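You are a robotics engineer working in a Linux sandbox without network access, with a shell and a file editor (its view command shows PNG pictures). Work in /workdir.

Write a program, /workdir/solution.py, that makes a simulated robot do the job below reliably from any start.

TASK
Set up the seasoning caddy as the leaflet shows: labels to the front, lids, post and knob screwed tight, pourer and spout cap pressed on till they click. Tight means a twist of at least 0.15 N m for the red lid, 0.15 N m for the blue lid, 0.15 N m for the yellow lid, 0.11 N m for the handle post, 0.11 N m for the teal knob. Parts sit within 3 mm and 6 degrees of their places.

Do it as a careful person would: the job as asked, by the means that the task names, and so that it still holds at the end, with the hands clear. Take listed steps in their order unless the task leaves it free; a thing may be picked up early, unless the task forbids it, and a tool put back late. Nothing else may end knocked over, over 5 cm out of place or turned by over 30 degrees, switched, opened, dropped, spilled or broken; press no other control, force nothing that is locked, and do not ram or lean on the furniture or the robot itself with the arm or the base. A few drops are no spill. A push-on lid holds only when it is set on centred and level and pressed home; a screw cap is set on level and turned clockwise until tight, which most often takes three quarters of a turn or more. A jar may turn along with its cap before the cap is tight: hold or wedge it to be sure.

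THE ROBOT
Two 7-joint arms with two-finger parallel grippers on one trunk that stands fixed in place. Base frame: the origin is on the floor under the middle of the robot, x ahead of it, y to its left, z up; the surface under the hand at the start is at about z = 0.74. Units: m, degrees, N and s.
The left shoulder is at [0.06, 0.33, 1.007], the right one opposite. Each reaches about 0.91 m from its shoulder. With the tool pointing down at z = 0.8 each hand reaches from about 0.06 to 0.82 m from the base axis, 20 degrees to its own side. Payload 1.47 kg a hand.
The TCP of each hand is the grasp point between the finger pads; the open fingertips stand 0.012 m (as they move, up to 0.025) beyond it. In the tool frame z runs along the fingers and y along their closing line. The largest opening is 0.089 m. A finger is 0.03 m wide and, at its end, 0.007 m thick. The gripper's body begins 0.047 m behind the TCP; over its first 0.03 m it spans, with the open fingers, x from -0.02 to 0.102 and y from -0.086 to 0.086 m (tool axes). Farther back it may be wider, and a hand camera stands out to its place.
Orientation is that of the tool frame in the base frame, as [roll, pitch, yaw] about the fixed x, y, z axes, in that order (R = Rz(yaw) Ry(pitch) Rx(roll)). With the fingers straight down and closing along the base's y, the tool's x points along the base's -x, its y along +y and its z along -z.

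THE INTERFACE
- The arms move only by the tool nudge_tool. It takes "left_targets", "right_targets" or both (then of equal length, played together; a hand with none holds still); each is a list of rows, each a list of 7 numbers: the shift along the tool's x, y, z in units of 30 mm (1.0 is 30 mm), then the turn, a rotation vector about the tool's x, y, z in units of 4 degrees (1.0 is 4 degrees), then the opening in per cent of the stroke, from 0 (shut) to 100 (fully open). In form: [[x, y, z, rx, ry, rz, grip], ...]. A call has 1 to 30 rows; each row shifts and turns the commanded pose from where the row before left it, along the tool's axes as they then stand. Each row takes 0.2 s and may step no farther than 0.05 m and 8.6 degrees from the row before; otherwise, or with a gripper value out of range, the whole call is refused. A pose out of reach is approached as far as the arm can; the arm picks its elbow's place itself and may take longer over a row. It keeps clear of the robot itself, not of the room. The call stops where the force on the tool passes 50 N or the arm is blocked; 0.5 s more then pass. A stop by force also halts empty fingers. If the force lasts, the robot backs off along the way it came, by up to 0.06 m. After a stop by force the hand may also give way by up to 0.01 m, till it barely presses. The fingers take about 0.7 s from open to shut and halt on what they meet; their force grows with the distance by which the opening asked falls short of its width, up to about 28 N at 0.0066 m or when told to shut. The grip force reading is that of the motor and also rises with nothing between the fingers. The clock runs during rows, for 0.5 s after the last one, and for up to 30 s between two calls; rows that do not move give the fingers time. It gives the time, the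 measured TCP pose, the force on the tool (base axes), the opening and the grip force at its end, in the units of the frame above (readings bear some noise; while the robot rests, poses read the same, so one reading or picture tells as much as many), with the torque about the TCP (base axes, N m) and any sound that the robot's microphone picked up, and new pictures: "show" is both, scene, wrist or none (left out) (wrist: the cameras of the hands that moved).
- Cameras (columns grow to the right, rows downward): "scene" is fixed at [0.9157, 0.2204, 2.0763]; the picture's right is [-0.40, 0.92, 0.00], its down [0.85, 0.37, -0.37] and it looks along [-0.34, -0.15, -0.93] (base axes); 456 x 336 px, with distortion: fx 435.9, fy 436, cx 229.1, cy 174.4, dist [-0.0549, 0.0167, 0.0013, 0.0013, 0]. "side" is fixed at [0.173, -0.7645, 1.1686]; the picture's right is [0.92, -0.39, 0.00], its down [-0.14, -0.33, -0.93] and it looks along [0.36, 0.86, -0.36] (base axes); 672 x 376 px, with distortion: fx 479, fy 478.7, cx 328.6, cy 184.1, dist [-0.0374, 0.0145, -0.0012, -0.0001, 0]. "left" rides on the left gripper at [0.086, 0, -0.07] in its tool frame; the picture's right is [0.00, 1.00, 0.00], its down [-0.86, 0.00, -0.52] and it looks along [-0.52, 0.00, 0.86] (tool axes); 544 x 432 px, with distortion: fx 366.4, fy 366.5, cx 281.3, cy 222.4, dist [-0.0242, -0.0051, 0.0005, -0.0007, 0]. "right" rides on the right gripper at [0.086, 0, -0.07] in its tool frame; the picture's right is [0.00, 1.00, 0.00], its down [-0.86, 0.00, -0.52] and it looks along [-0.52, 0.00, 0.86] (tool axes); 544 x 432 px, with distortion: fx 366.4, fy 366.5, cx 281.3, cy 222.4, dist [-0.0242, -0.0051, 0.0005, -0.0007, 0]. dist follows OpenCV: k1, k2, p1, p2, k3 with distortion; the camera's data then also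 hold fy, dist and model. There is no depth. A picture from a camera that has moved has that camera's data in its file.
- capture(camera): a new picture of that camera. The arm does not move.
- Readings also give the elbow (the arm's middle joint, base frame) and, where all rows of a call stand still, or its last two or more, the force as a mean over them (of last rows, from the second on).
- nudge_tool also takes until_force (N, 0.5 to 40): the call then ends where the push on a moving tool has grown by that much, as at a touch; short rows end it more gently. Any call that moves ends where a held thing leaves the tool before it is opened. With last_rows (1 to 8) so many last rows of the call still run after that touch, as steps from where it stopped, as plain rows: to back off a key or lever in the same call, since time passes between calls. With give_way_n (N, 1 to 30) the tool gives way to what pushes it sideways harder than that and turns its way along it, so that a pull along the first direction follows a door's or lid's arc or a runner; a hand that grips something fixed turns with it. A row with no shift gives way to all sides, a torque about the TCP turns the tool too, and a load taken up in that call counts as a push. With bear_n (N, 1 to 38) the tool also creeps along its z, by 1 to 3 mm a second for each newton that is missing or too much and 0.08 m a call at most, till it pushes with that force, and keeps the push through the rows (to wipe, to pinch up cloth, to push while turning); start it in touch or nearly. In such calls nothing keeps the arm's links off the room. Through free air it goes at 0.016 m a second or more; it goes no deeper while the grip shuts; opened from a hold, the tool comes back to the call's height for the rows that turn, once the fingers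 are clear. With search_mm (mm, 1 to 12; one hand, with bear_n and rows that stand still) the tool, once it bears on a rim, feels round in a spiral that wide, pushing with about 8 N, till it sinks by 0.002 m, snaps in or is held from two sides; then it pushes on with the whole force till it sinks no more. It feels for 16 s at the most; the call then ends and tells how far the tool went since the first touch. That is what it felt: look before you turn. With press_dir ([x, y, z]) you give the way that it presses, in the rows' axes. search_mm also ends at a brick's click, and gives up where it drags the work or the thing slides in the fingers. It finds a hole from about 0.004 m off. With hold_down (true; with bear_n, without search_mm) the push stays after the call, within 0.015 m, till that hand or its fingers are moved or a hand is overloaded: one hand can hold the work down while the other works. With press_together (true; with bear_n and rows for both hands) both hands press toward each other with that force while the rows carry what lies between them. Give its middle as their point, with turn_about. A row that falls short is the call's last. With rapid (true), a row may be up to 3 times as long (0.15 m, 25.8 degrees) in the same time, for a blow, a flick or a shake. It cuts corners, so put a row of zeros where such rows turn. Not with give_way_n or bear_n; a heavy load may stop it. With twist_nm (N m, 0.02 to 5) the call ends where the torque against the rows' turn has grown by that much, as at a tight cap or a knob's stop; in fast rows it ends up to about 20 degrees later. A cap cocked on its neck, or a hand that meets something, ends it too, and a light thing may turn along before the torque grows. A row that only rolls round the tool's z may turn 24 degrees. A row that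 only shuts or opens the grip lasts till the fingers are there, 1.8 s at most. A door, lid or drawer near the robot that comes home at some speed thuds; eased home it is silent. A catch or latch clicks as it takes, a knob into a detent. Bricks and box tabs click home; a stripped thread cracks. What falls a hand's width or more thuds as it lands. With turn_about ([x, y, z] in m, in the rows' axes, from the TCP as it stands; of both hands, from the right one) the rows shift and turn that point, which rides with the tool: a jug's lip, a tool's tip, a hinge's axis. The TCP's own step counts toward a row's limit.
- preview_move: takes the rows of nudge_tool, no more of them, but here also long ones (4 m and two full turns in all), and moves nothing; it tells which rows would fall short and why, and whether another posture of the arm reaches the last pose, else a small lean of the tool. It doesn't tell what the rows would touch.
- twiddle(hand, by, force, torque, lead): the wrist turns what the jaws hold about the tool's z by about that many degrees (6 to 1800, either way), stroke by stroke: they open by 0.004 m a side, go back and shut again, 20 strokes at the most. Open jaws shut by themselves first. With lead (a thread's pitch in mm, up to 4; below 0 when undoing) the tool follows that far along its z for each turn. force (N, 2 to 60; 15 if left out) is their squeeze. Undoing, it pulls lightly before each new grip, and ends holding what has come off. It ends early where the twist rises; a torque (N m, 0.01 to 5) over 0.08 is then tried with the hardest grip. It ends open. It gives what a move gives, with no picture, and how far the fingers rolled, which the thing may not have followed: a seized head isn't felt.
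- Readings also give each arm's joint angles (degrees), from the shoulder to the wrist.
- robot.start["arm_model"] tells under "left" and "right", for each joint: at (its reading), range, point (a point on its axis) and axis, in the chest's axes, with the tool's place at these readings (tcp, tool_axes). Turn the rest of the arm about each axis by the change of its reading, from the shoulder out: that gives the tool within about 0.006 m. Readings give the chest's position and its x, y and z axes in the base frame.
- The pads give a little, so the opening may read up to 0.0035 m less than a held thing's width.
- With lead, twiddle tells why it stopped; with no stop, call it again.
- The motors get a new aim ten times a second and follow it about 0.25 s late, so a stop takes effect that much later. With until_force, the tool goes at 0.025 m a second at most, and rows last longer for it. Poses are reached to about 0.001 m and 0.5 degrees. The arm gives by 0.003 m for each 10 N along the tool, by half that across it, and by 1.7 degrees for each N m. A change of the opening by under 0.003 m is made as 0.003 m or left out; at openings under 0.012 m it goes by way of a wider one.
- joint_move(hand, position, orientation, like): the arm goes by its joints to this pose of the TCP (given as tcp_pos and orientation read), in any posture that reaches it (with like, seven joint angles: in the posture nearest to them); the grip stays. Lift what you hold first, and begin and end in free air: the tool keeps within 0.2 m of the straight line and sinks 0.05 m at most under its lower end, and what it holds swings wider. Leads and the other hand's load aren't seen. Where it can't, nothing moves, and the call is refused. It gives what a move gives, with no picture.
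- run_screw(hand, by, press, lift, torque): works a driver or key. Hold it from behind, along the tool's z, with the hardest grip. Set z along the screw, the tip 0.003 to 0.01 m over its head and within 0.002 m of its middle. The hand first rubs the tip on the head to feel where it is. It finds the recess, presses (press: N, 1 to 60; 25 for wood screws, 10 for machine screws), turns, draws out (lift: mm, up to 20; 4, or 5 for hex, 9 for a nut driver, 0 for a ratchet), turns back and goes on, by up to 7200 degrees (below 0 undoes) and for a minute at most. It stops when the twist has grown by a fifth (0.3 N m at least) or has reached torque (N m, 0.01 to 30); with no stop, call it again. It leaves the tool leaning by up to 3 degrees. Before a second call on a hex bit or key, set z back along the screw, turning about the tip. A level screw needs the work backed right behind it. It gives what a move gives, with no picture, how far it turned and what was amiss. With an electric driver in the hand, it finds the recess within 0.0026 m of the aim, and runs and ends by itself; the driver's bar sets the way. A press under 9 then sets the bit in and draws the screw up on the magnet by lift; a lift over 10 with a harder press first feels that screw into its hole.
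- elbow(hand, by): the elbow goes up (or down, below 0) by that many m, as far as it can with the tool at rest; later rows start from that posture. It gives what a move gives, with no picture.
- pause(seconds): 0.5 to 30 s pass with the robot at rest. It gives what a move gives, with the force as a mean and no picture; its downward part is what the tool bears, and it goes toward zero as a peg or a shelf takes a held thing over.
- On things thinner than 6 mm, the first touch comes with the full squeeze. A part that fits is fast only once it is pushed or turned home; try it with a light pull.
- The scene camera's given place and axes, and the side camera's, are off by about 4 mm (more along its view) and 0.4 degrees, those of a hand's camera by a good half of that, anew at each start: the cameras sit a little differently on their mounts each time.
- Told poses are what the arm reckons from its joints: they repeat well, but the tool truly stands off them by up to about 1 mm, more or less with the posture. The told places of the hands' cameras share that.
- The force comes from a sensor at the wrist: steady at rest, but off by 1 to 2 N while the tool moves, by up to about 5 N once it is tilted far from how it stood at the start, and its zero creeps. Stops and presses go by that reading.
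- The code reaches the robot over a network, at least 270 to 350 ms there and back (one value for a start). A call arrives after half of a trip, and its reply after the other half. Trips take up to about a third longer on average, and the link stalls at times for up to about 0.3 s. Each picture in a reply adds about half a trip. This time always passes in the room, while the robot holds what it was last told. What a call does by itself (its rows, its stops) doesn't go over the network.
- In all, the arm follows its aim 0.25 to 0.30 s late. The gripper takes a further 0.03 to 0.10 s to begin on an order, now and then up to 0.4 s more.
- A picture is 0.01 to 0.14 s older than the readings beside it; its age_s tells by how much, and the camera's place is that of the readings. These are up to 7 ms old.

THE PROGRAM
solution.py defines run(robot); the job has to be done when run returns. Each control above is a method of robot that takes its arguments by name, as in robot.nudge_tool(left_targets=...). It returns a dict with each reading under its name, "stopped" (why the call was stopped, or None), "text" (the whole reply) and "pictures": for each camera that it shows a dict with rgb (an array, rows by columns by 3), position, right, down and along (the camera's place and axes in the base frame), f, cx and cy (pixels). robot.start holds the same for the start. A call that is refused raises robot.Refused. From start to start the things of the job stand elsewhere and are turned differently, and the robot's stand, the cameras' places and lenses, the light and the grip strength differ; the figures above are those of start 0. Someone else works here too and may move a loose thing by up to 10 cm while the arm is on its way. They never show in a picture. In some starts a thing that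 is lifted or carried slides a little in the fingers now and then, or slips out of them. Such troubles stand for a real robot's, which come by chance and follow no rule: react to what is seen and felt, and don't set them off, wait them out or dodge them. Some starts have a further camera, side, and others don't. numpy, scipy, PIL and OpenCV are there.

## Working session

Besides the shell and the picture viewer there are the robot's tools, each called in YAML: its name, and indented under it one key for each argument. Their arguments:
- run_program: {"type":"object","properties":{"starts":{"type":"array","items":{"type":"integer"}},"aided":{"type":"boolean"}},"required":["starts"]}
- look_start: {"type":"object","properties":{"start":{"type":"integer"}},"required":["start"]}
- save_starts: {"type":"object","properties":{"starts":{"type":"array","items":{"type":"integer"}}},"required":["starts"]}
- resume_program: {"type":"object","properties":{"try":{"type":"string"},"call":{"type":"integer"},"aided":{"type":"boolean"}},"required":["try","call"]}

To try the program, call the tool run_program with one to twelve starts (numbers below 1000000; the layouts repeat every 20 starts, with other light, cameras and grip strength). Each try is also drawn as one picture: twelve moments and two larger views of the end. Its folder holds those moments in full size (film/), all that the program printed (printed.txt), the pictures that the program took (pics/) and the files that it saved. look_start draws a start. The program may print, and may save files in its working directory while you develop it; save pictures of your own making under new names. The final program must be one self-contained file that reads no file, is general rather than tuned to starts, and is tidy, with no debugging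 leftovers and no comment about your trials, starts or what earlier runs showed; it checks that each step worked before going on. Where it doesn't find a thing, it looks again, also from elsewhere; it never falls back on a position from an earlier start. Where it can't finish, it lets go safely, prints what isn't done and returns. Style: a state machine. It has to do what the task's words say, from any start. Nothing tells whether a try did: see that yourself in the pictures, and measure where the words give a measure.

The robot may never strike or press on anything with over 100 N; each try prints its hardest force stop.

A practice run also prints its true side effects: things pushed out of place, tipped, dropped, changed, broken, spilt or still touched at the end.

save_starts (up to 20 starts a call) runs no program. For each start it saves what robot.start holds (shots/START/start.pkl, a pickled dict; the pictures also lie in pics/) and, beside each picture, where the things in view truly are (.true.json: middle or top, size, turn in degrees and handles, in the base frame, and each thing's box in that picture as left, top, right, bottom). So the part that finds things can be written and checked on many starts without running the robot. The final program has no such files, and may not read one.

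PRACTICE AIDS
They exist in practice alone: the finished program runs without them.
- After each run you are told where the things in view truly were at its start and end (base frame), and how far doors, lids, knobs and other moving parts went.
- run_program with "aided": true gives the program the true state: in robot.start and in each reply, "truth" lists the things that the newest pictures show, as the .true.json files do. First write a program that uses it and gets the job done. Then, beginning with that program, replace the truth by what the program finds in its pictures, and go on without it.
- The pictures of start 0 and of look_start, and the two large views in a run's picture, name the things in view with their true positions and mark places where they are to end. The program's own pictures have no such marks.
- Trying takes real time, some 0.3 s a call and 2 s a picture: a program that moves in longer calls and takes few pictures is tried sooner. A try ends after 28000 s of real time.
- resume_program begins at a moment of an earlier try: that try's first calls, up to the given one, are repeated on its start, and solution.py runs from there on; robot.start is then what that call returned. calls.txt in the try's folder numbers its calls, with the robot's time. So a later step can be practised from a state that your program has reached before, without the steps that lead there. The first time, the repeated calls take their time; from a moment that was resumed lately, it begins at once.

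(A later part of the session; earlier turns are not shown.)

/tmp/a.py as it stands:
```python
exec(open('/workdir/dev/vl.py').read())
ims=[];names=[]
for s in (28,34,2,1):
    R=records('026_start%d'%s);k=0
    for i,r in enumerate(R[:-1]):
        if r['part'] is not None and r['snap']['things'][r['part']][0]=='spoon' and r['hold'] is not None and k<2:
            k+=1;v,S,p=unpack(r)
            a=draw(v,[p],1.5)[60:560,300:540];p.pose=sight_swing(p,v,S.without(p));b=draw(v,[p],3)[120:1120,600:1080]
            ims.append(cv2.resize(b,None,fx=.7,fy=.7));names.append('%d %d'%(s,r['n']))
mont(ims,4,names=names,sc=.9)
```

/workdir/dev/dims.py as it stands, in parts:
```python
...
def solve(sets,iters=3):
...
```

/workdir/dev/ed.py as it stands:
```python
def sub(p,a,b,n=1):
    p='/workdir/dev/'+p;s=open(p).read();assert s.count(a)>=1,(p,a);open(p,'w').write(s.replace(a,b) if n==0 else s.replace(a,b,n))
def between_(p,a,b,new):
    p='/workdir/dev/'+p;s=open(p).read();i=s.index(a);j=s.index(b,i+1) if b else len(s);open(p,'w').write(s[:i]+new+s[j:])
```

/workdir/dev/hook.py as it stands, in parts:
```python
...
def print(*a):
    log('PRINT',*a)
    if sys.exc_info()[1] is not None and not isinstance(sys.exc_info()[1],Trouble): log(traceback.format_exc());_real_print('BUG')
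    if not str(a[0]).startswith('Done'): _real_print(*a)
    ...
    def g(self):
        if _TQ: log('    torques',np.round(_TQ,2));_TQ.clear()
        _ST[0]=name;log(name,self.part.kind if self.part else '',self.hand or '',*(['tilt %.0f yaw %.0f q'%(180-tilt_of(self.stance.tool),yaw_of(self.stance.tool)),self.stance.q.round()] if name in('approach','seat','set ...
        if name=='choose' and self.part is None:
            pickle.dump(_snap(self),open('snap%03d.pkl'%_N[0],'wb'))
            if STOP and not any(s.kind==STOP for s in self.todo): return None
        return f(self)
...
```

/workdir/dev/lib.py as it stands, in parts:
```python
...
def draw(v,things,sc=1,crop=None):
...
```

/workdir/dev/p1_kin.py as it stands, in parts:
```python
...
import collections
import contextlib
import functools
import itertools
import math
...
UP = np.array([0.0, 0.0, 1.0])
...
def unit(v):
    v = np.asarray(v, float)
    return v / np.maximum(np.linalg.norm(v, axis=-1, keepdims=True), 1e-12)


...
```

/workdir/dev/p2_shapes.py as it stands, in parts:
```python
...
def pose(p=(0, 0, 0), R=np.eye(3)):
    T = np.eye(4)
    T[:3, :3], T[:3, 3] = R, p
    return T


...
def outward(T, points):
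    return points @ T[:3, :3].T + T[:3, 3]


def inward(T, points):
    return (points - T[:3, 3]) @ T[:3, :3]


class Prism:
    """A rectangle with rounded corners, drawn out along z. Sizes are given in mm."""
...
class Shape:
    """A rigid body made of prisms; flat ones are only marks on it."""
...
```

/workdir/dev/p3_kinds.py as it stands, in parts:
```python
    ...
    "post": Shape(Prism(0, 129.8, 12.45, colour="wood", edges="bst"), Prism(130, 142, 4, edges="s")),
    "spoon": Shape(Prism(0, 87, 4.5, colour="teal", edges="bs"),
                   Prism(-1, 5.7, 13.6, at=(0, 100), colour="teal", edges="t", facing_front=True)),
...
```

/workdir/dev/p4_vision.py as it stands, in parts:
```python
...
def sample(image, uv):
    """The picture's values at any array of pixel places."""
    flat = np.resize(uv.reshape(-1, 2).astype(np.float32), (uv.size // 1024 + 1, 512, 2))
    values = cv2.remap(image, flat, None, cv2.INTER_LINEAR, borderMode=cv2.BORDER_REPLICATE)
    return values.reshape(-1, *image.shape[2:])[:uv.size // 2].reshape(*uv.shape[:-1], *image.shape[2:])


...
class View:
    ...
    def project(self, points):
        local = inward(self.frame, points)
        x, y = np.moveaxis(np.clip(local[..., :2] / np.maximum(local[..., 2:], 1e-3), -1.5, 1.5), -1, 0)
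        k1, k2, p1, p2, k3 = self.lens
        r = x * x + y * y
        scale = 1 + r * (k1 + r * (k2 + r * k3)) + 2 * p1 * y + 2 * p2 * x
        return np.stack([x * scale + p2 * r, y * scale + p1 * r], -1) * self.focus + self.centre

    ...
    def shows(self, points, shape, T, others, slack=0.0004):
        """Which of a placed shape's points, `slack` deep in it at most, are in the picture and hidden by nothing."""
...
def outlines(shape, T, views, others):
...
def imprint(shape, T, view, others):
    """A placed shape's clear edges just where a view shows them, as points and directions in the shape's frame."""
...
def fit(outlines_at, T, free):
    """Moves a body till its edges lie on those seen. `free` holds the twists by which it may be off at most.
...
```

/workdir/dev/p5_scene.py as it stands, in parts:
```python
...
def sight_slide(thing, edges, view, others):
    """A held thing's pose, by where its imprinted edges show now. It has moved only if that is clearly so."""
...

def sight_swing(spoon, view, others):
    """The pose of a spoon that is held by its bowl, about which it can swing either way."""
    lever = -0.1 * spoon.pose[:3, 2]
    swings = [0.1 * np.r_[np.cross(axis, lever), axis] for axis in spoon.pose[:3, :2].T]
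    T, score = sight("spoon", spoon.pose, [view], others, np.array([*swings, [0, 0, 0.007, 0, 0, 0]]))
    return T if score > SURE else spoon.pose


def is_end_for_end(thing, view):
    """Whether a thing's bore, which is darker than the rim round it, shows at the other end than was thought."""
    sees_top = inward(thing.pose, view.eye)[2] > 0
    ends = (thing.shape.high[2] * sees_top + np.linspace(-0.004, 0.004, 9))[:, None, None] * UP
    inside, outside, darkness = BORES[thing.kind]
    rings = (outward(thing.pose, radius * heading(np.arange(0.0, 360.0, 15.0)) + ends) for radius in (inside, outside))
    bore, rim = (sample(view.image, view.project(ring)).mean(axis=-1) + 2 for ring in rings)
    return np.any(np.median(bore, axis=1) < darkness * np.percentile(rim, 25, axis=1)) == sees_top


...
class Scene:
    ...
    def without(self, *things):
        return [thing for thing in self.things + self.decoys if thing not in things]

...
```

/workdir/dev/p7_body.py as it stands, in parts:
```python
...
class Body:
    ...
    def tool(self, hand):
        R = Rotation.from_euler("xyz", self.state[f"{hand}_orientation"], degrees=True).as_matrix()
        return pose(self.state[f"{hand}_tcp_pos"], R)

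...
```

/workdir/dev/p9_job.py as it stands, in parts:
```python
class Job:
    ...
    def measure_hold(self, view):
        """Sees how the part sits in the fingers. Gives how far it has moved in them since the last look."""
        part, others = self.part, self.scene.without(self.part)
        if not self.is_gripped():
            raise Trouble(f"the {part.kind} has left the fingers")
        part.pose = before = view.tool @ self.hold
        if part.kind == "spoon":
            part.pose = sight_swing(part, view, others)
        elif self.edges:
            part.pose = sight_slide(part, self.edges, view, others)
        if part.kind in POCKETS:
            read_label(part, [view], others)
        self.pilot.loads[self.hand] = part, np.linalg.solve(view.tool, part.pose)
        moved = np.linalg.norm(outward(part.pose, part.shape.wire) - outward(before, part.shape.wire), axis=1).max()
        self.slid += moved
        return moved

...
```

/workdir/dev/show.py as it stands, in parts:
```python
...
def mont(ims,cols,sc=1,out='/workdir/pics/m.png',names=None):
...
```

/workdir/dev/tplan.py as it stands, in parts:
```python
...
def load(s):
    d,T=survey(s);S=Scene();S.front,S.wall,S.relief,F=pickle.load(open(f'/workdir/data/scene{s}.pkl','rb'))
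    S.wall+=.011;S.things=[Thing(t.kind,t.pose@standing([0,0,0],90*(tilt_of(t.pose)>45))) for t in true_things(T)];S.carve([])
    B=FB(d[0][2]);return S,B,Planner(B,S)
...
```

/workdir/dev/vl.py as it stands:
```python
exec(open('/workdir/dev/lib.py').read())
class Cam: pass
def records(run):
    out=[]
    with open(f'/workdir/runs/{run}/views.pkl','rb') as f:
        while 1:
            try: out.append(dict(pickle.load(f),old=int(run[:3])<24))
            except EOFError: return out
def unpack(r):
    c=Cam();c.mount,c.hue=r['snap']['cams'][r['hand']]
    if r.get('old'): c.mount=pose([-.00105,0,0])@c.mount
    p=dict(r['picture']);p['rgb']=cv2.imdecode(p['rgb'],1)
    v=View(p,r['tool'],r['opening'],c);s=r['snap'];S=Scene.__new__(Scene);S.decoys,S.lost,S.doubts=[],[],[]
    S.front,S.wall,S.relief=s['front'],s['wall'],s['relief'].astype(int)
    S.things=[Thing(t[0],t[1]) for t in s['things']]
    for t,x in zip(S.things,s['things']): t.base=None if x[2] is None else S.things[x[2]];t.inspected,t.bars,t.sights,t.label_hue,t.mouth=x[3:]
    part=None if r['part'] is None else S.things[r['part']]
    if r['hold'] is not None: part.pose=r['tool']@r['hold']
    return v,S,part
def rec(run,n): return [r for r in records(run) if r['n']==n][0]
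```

View /workdir/pics/m.png

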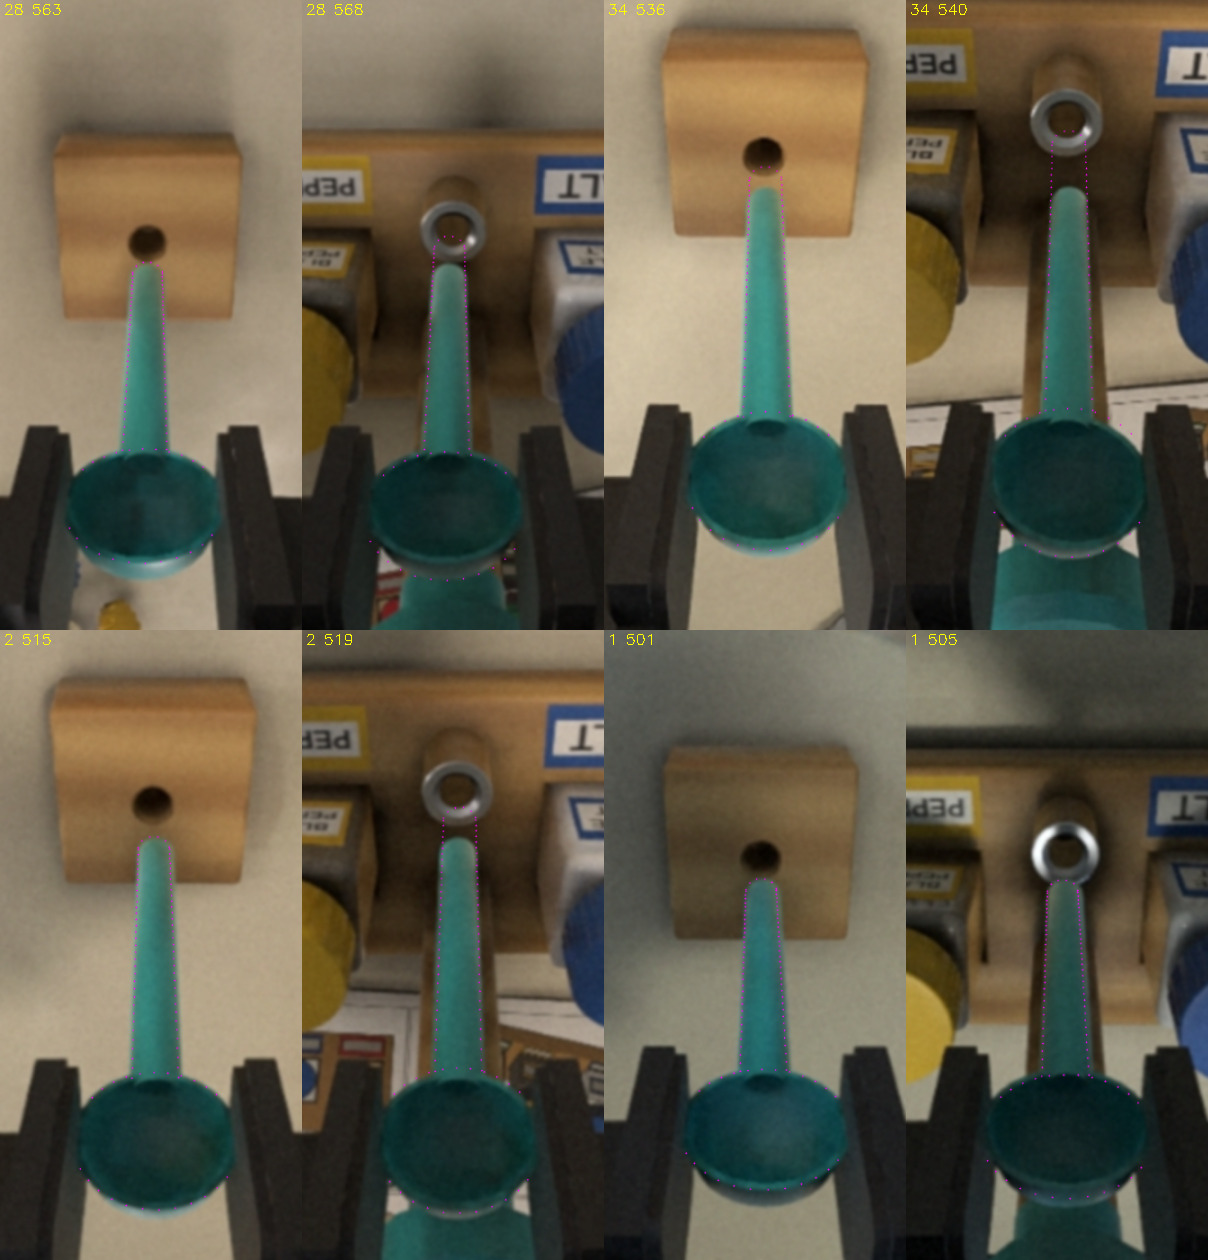

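```bash
cd /workdir; cat > /tmp/sp.py <<'E'
exec(open('/workdir/dev/vl.py').read())
import copy
if not os.path.exists('data/spoon.pkl'):
    C=[]
    for d in sorted(glob.glob('runs/026_*')):
        R=[r for r in records(d[5:]) if r['part'] is not None and r['snap']['things'][r['part']][0]=='spoon' and r['state'] in('grasp','seat','feel_in')]
        if R: C.append((d[9:],R[:5]))
    pickle.dump(C,open('data/spoon.pkl','wb'))
C=pickle.load(open('data/spoon.pkl','rb'))
E
cat /tmp/sp.py > /tmp/a.py; cat >> /tmp/a.py <<'E'
for name,R in C:
    v,S,p=unpack(R[1]);t=[x for x in R[1]['truth'] if x['kind']=='spoon'][0]
    T=p.pose;teal=np.clip(-v.tint[...,0],-.1,1);o=[]
    eye=inward(T,v.eye);side=unit(np.cross(UP,eye));tow=unit(eye*[1,1,0])
    for z in (.008,.02,.04,.06,.075):
        s=np.linspace(-.009,.009,91);l=sample(v.image,v.project(outward(T,s[:,None]*side+z*UP)));g=np.linalg.norm(l[2:]-l[:-2],axis=1)
        a,b=s[1:-1][:35][g[:35].argmax()],s[1:-1][-35:][g[-35:].argmax()];o.append('%.1f/%.1f'%((b-a)*500,(a+b)*500))
    zs=np.linspace(-.015,.015,61);l=sample(teal,v.project(outward(T,zs[:,None]*UP+.004*tow+(a+b)/2*side)))
    print(name,'half/centre',*o,'tip z %.1f'%(1e3*zs[np.argmax(np.diff(l))]),'teal %.2f bg %.2f'%(l[-10:].mean(),l[:10].mean()),'err',inward(pose(R=v.tool[:3,:3]),p.middle-t['centre'])*1e3,t['tilt'])
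E
python3 /tmp/a.py
```

```text
start1 half/centre 5.0/-0.8 5.2/-0.6 4.8/-0.4 4.9/-0.3 4.9/-0.1 tip z -2.0 teal 0.61 bg -0.10 err [ 0.37 -0.19  0.2 ] 1
start12 half/centre 5.1/0.7 4.6/0.2 4.6/0.4 4.9/0.3 4.8/0.2 tip z -2.0 teal 0.60 bg -0.10 err [-0.17  0.74  0.23] 0
start2 half/centre 5.0/-0.6 4.6/0.0 4.7/-0.3 4.9/-0.1 4.9/-0.3 tip z -1.5 teal 0.59 bg -0.10 err [1.36 0.08 0.18] 0
start28 half/centre 5.0/0.2 4.5/0.7 4.5/0.1 4.7/0.1 4.9/0.1 tip z -3.0 teal 0.43 bg -0.10 err [0.08 0.68 0.3 ] 0
start29 half/centre 5.0/0.4 5.2/0.4 4.5/0.1 4.9/0.1 5.0/0.0 tip z -3.5 teal 0.32 bg -0.10 err [-0.23  0.05 -0.4 ] 0
start30 half/centre 5.0/-0.4 5.0/-0.6 4.3/-0.3 4.7/-0.3 4.9/-0.1 tip z -3.5 teal 0.31 bg -0.10 err [ 0.71 -0.56  0.31] 1
start34 half/centre 4.5/0.5 4.9/-0.3 4.8/-0.0 4.9/-0.1 4.8/-0.0 tip z -1.0 teal 0.59 bg -0.10 err [ 0.35 -0.35  0.45] 0
start35 half/centre 5.3/0.3 5.5/0.3 4.4/0.0 4.7/-0.1 4.9/0.1 tip z -3.0 teal 0.40 bg -0.10 err [-0.96  1.39  0.1 ] 0
start37 half/centre 5.0/0.2 5.0/0.0 4.5/-0.1 4.7/0.1 4.8/-0.0 tip z -3.0 teal 0.33 bg -0.10 err [ 0.98 -1.01 -0.2 ] 0
start38 half/centre 4.7/0.9 4.9/0.1 4.9/0.1 4.9/0.1 5.0/0.0 tip z -1.0 teal 0.46 bg -0.10 err [ 0.03  0.05 -0.41] 0
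start7 half/centre 5.1/0.1 4.2/0.2 4.7/-0.1 4.8/-0.0 4.8/-0.0 tip z -1.5 teal 0.69 bg -0.10 err [ 0.9  -0.41  0.35] 0
```

```bash
cd /workdir; cat > /tmp/e.py <<'E'
exec(open('/workdir/dev/ed.py').read())
sub('p3_kinds.py','Prism(0, 87, 4.5, colour="teal", edges="bs")','Prism(0, 87, 4.9, colour="teal", edges="bs")')
between_('p5_scene.py','def sight_swing(','def is_end_for_end(','''def sight_swing(spoon, view, others):
    """The pose of a spoon that is held by its bowl, about which it can swing, by the outline of what is teal."""
    shape, teal = spoon.shape, copy.copy(view)
    teal.image = np.dstack([np.clip(-view.tint[..., 0], 0, 0.3) * 300 + 50] * 3)
    lever = -0.1 * spoon.pose[:3, 2]
    swings = [0.1 * np.r_[np.cross(axis, lever), axis] for axis in spoon.pose[:3, :2].T]
    T = fit(lambda at: outlines(Shape(shape.prisms[1]), at, [view], others), spoon.pose, 0.008 * np.eye(6)[2:3])[0]
    T, support = fit(lambda at: outlines(Shape(shape.prisms[0]), at, [teal], others), T, np.array(swings))
    return T if support > 0.5 else spoon.pose


''')
sub('p1_kin.py','import contextlib\n','import contextlib\nimport copy\n')
E
python3 /tmp/e.py; cat /tmp/sp.py > /workdir/dev/tspoon.py; cat >> /workdir/dev/tspoon.py <<'E'
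ims=[];names=[]
for name,R in C:
    v,S,p=unpack(R[1]);hold=R[1]['hold'];o=[]
    for r in R[1:4]:
        v,S,p=unpack(r);t=[x for x in r['truth'] if x['kind']=='spoon'][0];p.pose=v.tool@hold
        e0=inward(pose(R=v.tool[:3,:3]),p.middle-t['centre'])*1e3
        p.pose=sight_swing(p,v,S.without(p));h=np.linalg.solve(v.tool,p.pose)
        o.append('tip %s bowl %.1f'%(((h-hold)[:3,3]*1e3).round(1),((outward(h,.1*UP)-outward(hold,.1*UP))[2]*1e3)))
        if r is R[2] and len(ims)<8: ims.append(cv2.resize(draw(v,[p],3)[220:1120,650:1030],None,fx=.5,fy=.5));names.append(name)
    print(name,e0.round(1),' | '.join(o))
mont(ims,8,names=names)
E
python3 dev/tspoon.py
```

```text
start1 [ 0.7 -0.9 -0.2] tip [ 0.1  0.4 -0.5] bowl -0.5 | tip [ 0.7  1.1 -1.8] bowl -1.8
start12 [-0.1  0.3 -0.1] tip [-0.  -0.9  0. ] bowl 0.0 | tip [-0. -0.  0.] bowl 0.0 | tip [ 0.8 -0.7 -1.2] bowl -1.0
start2 [ 1.5 -0.   0. ] tip [-0.3  0.3 -0.2] bowl -0.3 | tip [ 9.8  0.6 -3.4] bowl -1.2 | tip [-0. -0. -0.] bowl -0.0
start28 [ 1.1  0.6 -0.2] tip [-0.  -0.5 -0.5] bowl -0.5 | tip [ 0. -0.  0.] bowl 0.0 | tip [-0. -0. -0.] bowl -0.0
start29 [-0.2 -0.6  0.6] tip [-0.2 -0.7  0.6] bowl 0.6 | tip [0. 0. 0.] bowl 0.0 | tip [15.2 -0.5  0.3] bowl 1.5
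start30 [-0.5 -0.5  0.4] tip [-0.6  0.4 -0.1] bowl -0.1 | tip [ 0.6  0.8 -1.2] bowl -1.2 | tip [-0. -0. -0.] bowl -0.0
start34 [-0.7  0.1  0.7] tip [ 0.  -0.2 -1.3] bowl -1.2 | tip [-0.  0. -0.] bowl -0.0 | tip [ 0. -0.  0.] bowl 0.0
start35 [0.3 1.  0.4] tip [ 0.2 -0.6  0.3] bowl 0.3 | tip [-0. -0.  0.] bowl 0.0 | tip [ 0. -0.  0.] bowl 0.0
start37 [ 0.7 -0.1  0.2] tip [-0.1 -0.2  0.1] bowl 0.1 | tip [ 0. -0. -0.] bowl 0.0 | tip [0. 0. 0.] bowl 0.0
start38 [-0.8 -1.5  0.2] tip [-0.3 -0.6 -0. ] bowl -0.1 | tip [-0. -0.  0.] bowl -0.0 | tip [0. 0. 0.] bowl 0.0
start7 [ 0.6 -0.5 -0.4] tip [ 0.1 -0.5 -0.7] bowl -0.6 | tip [-0. -0. -0.] bowl -0.0 | tip [15.  -0.5 -3.4] bowl 0.4
```

```bash
cd /workdir; cat /tmp/sp.py > /tmp/a.py; cat >> /tmp/a.py <<'E'
ims=[]
for name,R in C[:6]:
    for r in R[1:3]:
        v,S,p=unpack(r);ims.append(np.uint8(np.clip(-v.tint[...,0],0,.6)*400)[20:400,220:340])
    ims.append(np.uint8(v.image)[20:400,220:340])
ims=[np.dstack([i]*3) if i.ndim==2 else i for i in ims]
mont(ims,9,sc=1.2)
E
python3 /tmp/a.py
```

```text
(no output)
```

View /workdir/pics/m.png

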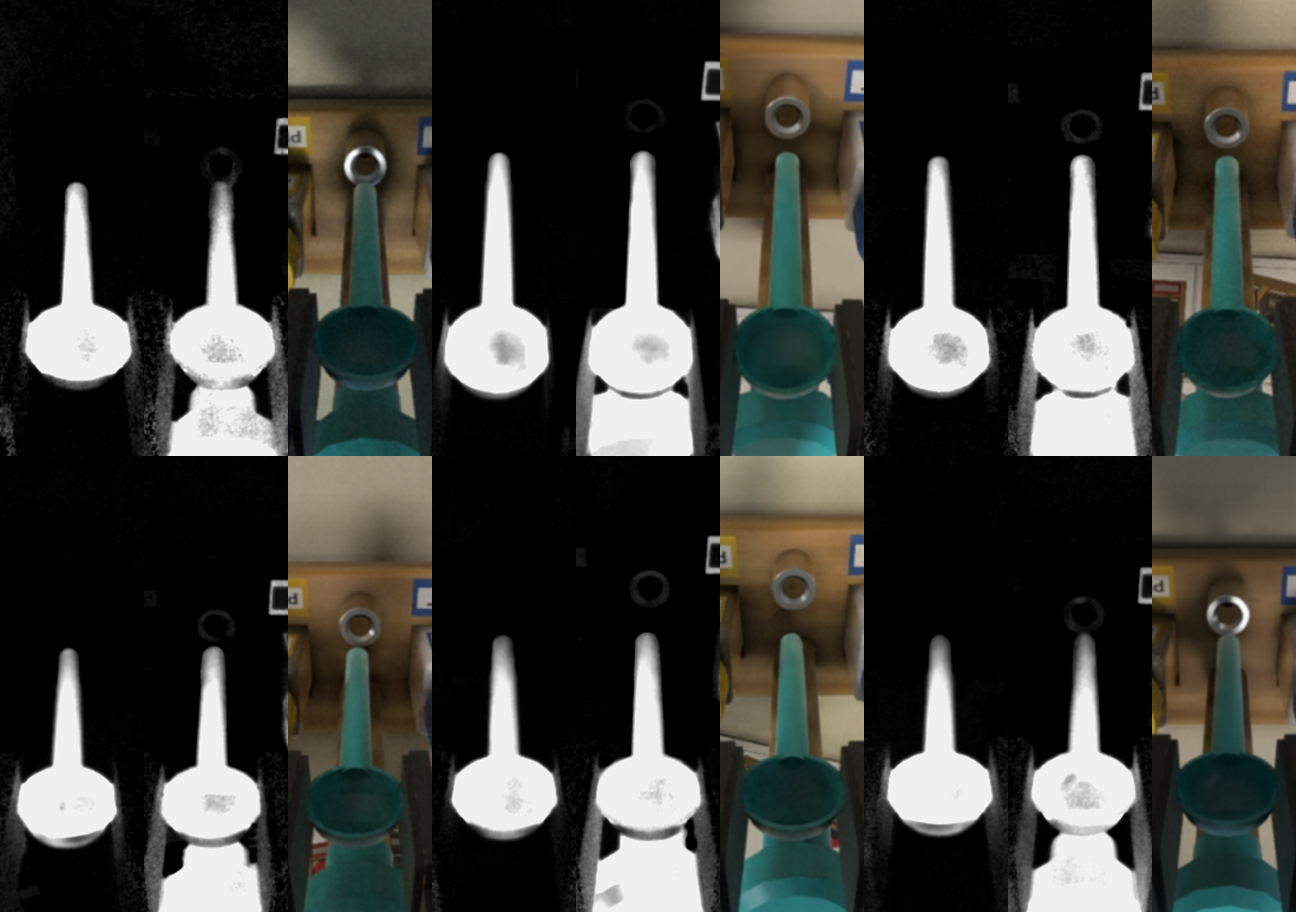

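```bash
cd /workdir; cat > /tmp/e.py <<'E'
exec(open('/workdir/dev/ed.py').read())
between_('p5_scene.py','def sight_swing(','def is_end_for_end(','''def sight_swing(spoon, view, others):
    """The pose of a spoon that is held by its bowl, about which it can swing, by where its teal handle ends."""
    T = spoon.pose
    toward = unit(inward(T, view.eye) * [1, 1, 0])
    heights, across = np.arange(0.05, -0.03, -0.0005)[:, None, None], np.linspace(-0.018, 0.018, 73)[:, None]
    points = outward(T, 0.0042 * toward + heights * UP + across * np.cross(UP, toward))
    teal = sample(view.tint, view.project(points))[..., 0] < -0.18
    end = np.argmax(teal.sum(axis=1) < 4)
    if end < 40 or not view.shows(points[end - 10:end + 5, 36], spoon.shape, T, others, 0.005).all():
        return T
    shaft = points[end - 30:end - 10][teal[end - 30:end - 10]].mean(axis=0)
    ray = unit(shaft + points[end, 0] - points[end - 20, 0] - view.eye)
    bowl, tip = outward(T, 0.1 * UP), outward(T, 0.0042 * toward)
    along = ray @ (bowl - view.eye)
    depth = along + math.sqrt(max(along ** 2 + np.sum((tip - bowl) ** 2) - np.sum((view.eye - bowl) ** 2), 0))
    swing = Rotation.align_vectors([view.eye + depth * ray - bowl], [tip - bowl])[0].as_matrix()
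    return pose(bowl, swing) @ pose(-bowl) @ T


''')
sub('p1_kin.py','import copy\n','')
sub('p9_job.py','''        if part.kind == "spoon":
            part.pose = sight_swing(part, view, others)
        elif self.edges:
            part.pose = sight_slide(part, self.edges, view, others)
''','''        if self.edges:
            part.pose = sight_slide(part, self.edges, view, others)
        if part.kind == "spoon":
            part.pose = sight_swing(part, view, others)
''')
sub('tspoon.py',"hold=R[1]['hold'];o=[]","hold=R[1]['hold'];o=[];v,S,p=unpack(R[0]);E=imprint(p.shape,v.tool@hold,v,S.without(p))")
sub('tspoon.py',"p.pose=sight_swing(","p.pose=sight_slide(p,E,v,S.without(p));p.pose=sight_swing(")
sub('tspoon.py',"        if r is R[2]","        hold=h\n        if r is R[2]")
E
python3 /tmp/e.py; python3 dev/tspoon.py; python3 -c "import scipy;print(scipy.__version__)"
```

```text
start1 [ 0.8 -0.8 -0.2] tip [0.3 0.3 0. ] bowl -0.0 | tip [ 0.1  1.  -0. ] bowl -0.0
start12 [ 0.5 -0.2 -0.2] tip [ 0.7 -0.9 -0.1] bowl -0.0 | tip [ 0.7 -0.3 -0.1] bowl 0.0 | tip [-0.5  0.3  0.1] bowl 0.0
start2 [ 1.9 -0.  -0.1] tip [ 0.1  0.1 -0. ] bowl -0.0 | tip [ 0.7 -0.  -0.1] bowl 0.0 | tip [-0.5  0.3  0.1] bowl -0.0
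start28 [ 1.6  0.5 -0.2] tip [ 0.3 -0.7 -0. ] bowl 0.0 | tip [1.  0.3 0. ] bowl 0.0 | tip [ 0.3 -0.3 -0. ] bowl 0.0
start29 [ 0.6 -1.1  0.5] tip [-0.1 -1.3 -0. ] bowl -0.0 | tip [ 2.   0.2 -0. ] bowl -0.0 | tip [-0.8  0.3  0. ] bowl -0.0
start30 [-0.5 -0.1  0.4] tip [-1.1 -0.  -0. ] bowl -0.0 | tip [1.1 1.  0. ] bowl 0.0 | tip [-0.4 -0.3  0. ] bowl -0.0
start34 [-0.5  0.2  0.3] tip [ 0.1 -0.4 -0. ] bowl 0.0 | tip [ 1.   0.6 -0.5] bowl -0.2 | tip [-0.5 -0.1  0.1] bowl -0.0
start35 [1.3 0.6 0.4] tip [ 0.5 -0.8 -0. ] bowl 0.0 | tip [ 1.8  0.  -0. ] bowl 0.0 | tip [ 0.1  0.1 -0.2] bowl -0.2
start37 [ 1.2 -0.3  0.2] tip [ 0.  -0.6  0. ] bowl 0.0 | tip [ 0.9  0.2 -0. ] bowl -0.0 | tip [ 0.5 -0.2 -0. ] bowl 0.0
start38 [-0.2 -1.8  0.1] tip [ 0.1 -0.7 -0. ] bowl -0.0 | tip [ 1.2 -0.1 -0.2] bowl 0.0 | tip [-0.2  0.3  0. ] bowl 0.0
start7 [ 1.1 -0.7 -0.5] tip [ 0.4 -0.5 -0.1] bowl -0.0 | tip [ 0.9 -0.  -0.2] bowl -0.0 | tip [-0.7  0.   0.1] bowl 0.0
1.16.1
```

View /workdir/pics/m.png

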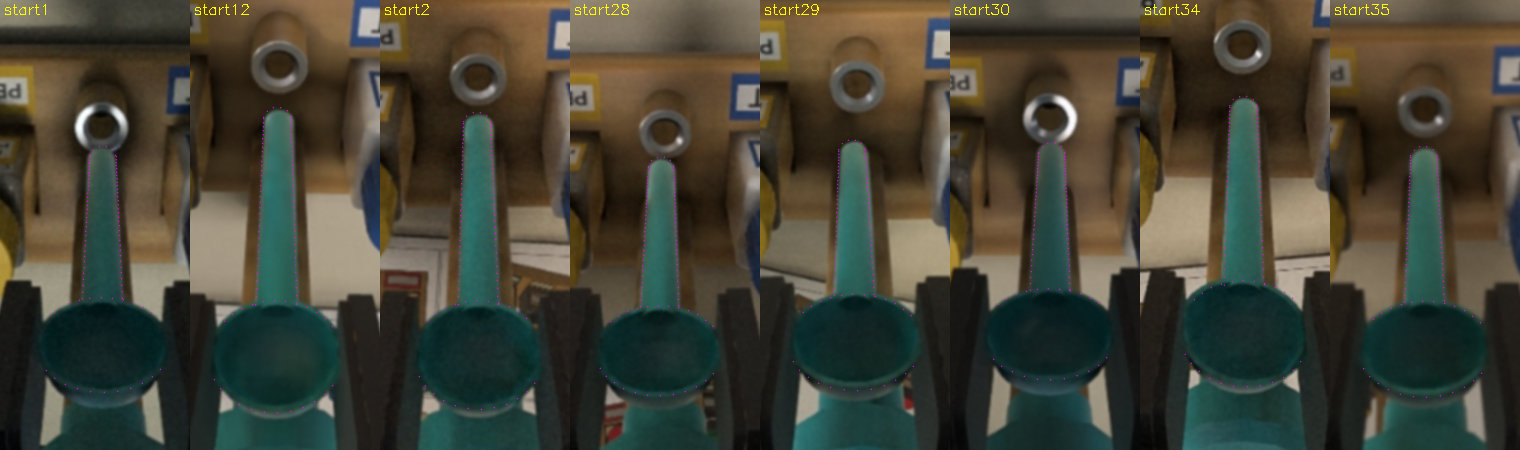

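```bash
cd /workdir; ls; cat build.sh; wc -l dev/p*.py
```

```text
__pycache__
build.sh
data
dev
pics
runs
shots
solution.py
start0
tab.py
#!/bin/bash
# build.sh            -> final program ; build.sh dev [STOPKIND] [snapfile] -> with the debugging hook
cd /workdir; cat dev/p[0-9]_*.py > solution.py
if [ "$1" = dev ]; then python3 - "$2" "$3" >> solution.py <<'P'
import sys,pickle,base64,zlib,os
stop,snap=sys.argv[1:3]
print('\nSTOP=%r'%(stop if stop!='-' else ''))
if snap:
    d=os.path.dirname(snap);n=d.split('start')[-1]
    import glob
    st=pickle.load(open(sorted(glob.glob('/workdir/runs/*_start%s/start.pkl'%n))[-1],'rb'))
    print('SNAP=%r'%base64.b64encode(zlib.compress(pickle.dumps((pickle.load(open(snap,'rb')),st)))).decode())
else: print('SNAP=None')
P
cat dev/hook.py >> solution.py; fi
python3 -m py_compile solution.py && wc -l solution.py
   159 dev/p1_kin.py
   174 dev/p2_shapes.py
    92 dev/p3_kinds.py
   322 dev/p4_vision.py
   355 dev/p5_scene.py
   277 dev/p6_plan.py
   239 dev/p7_body.py
    26 dev/p8_steps.py
   480 dev/p9_job.py
  2124 total
```

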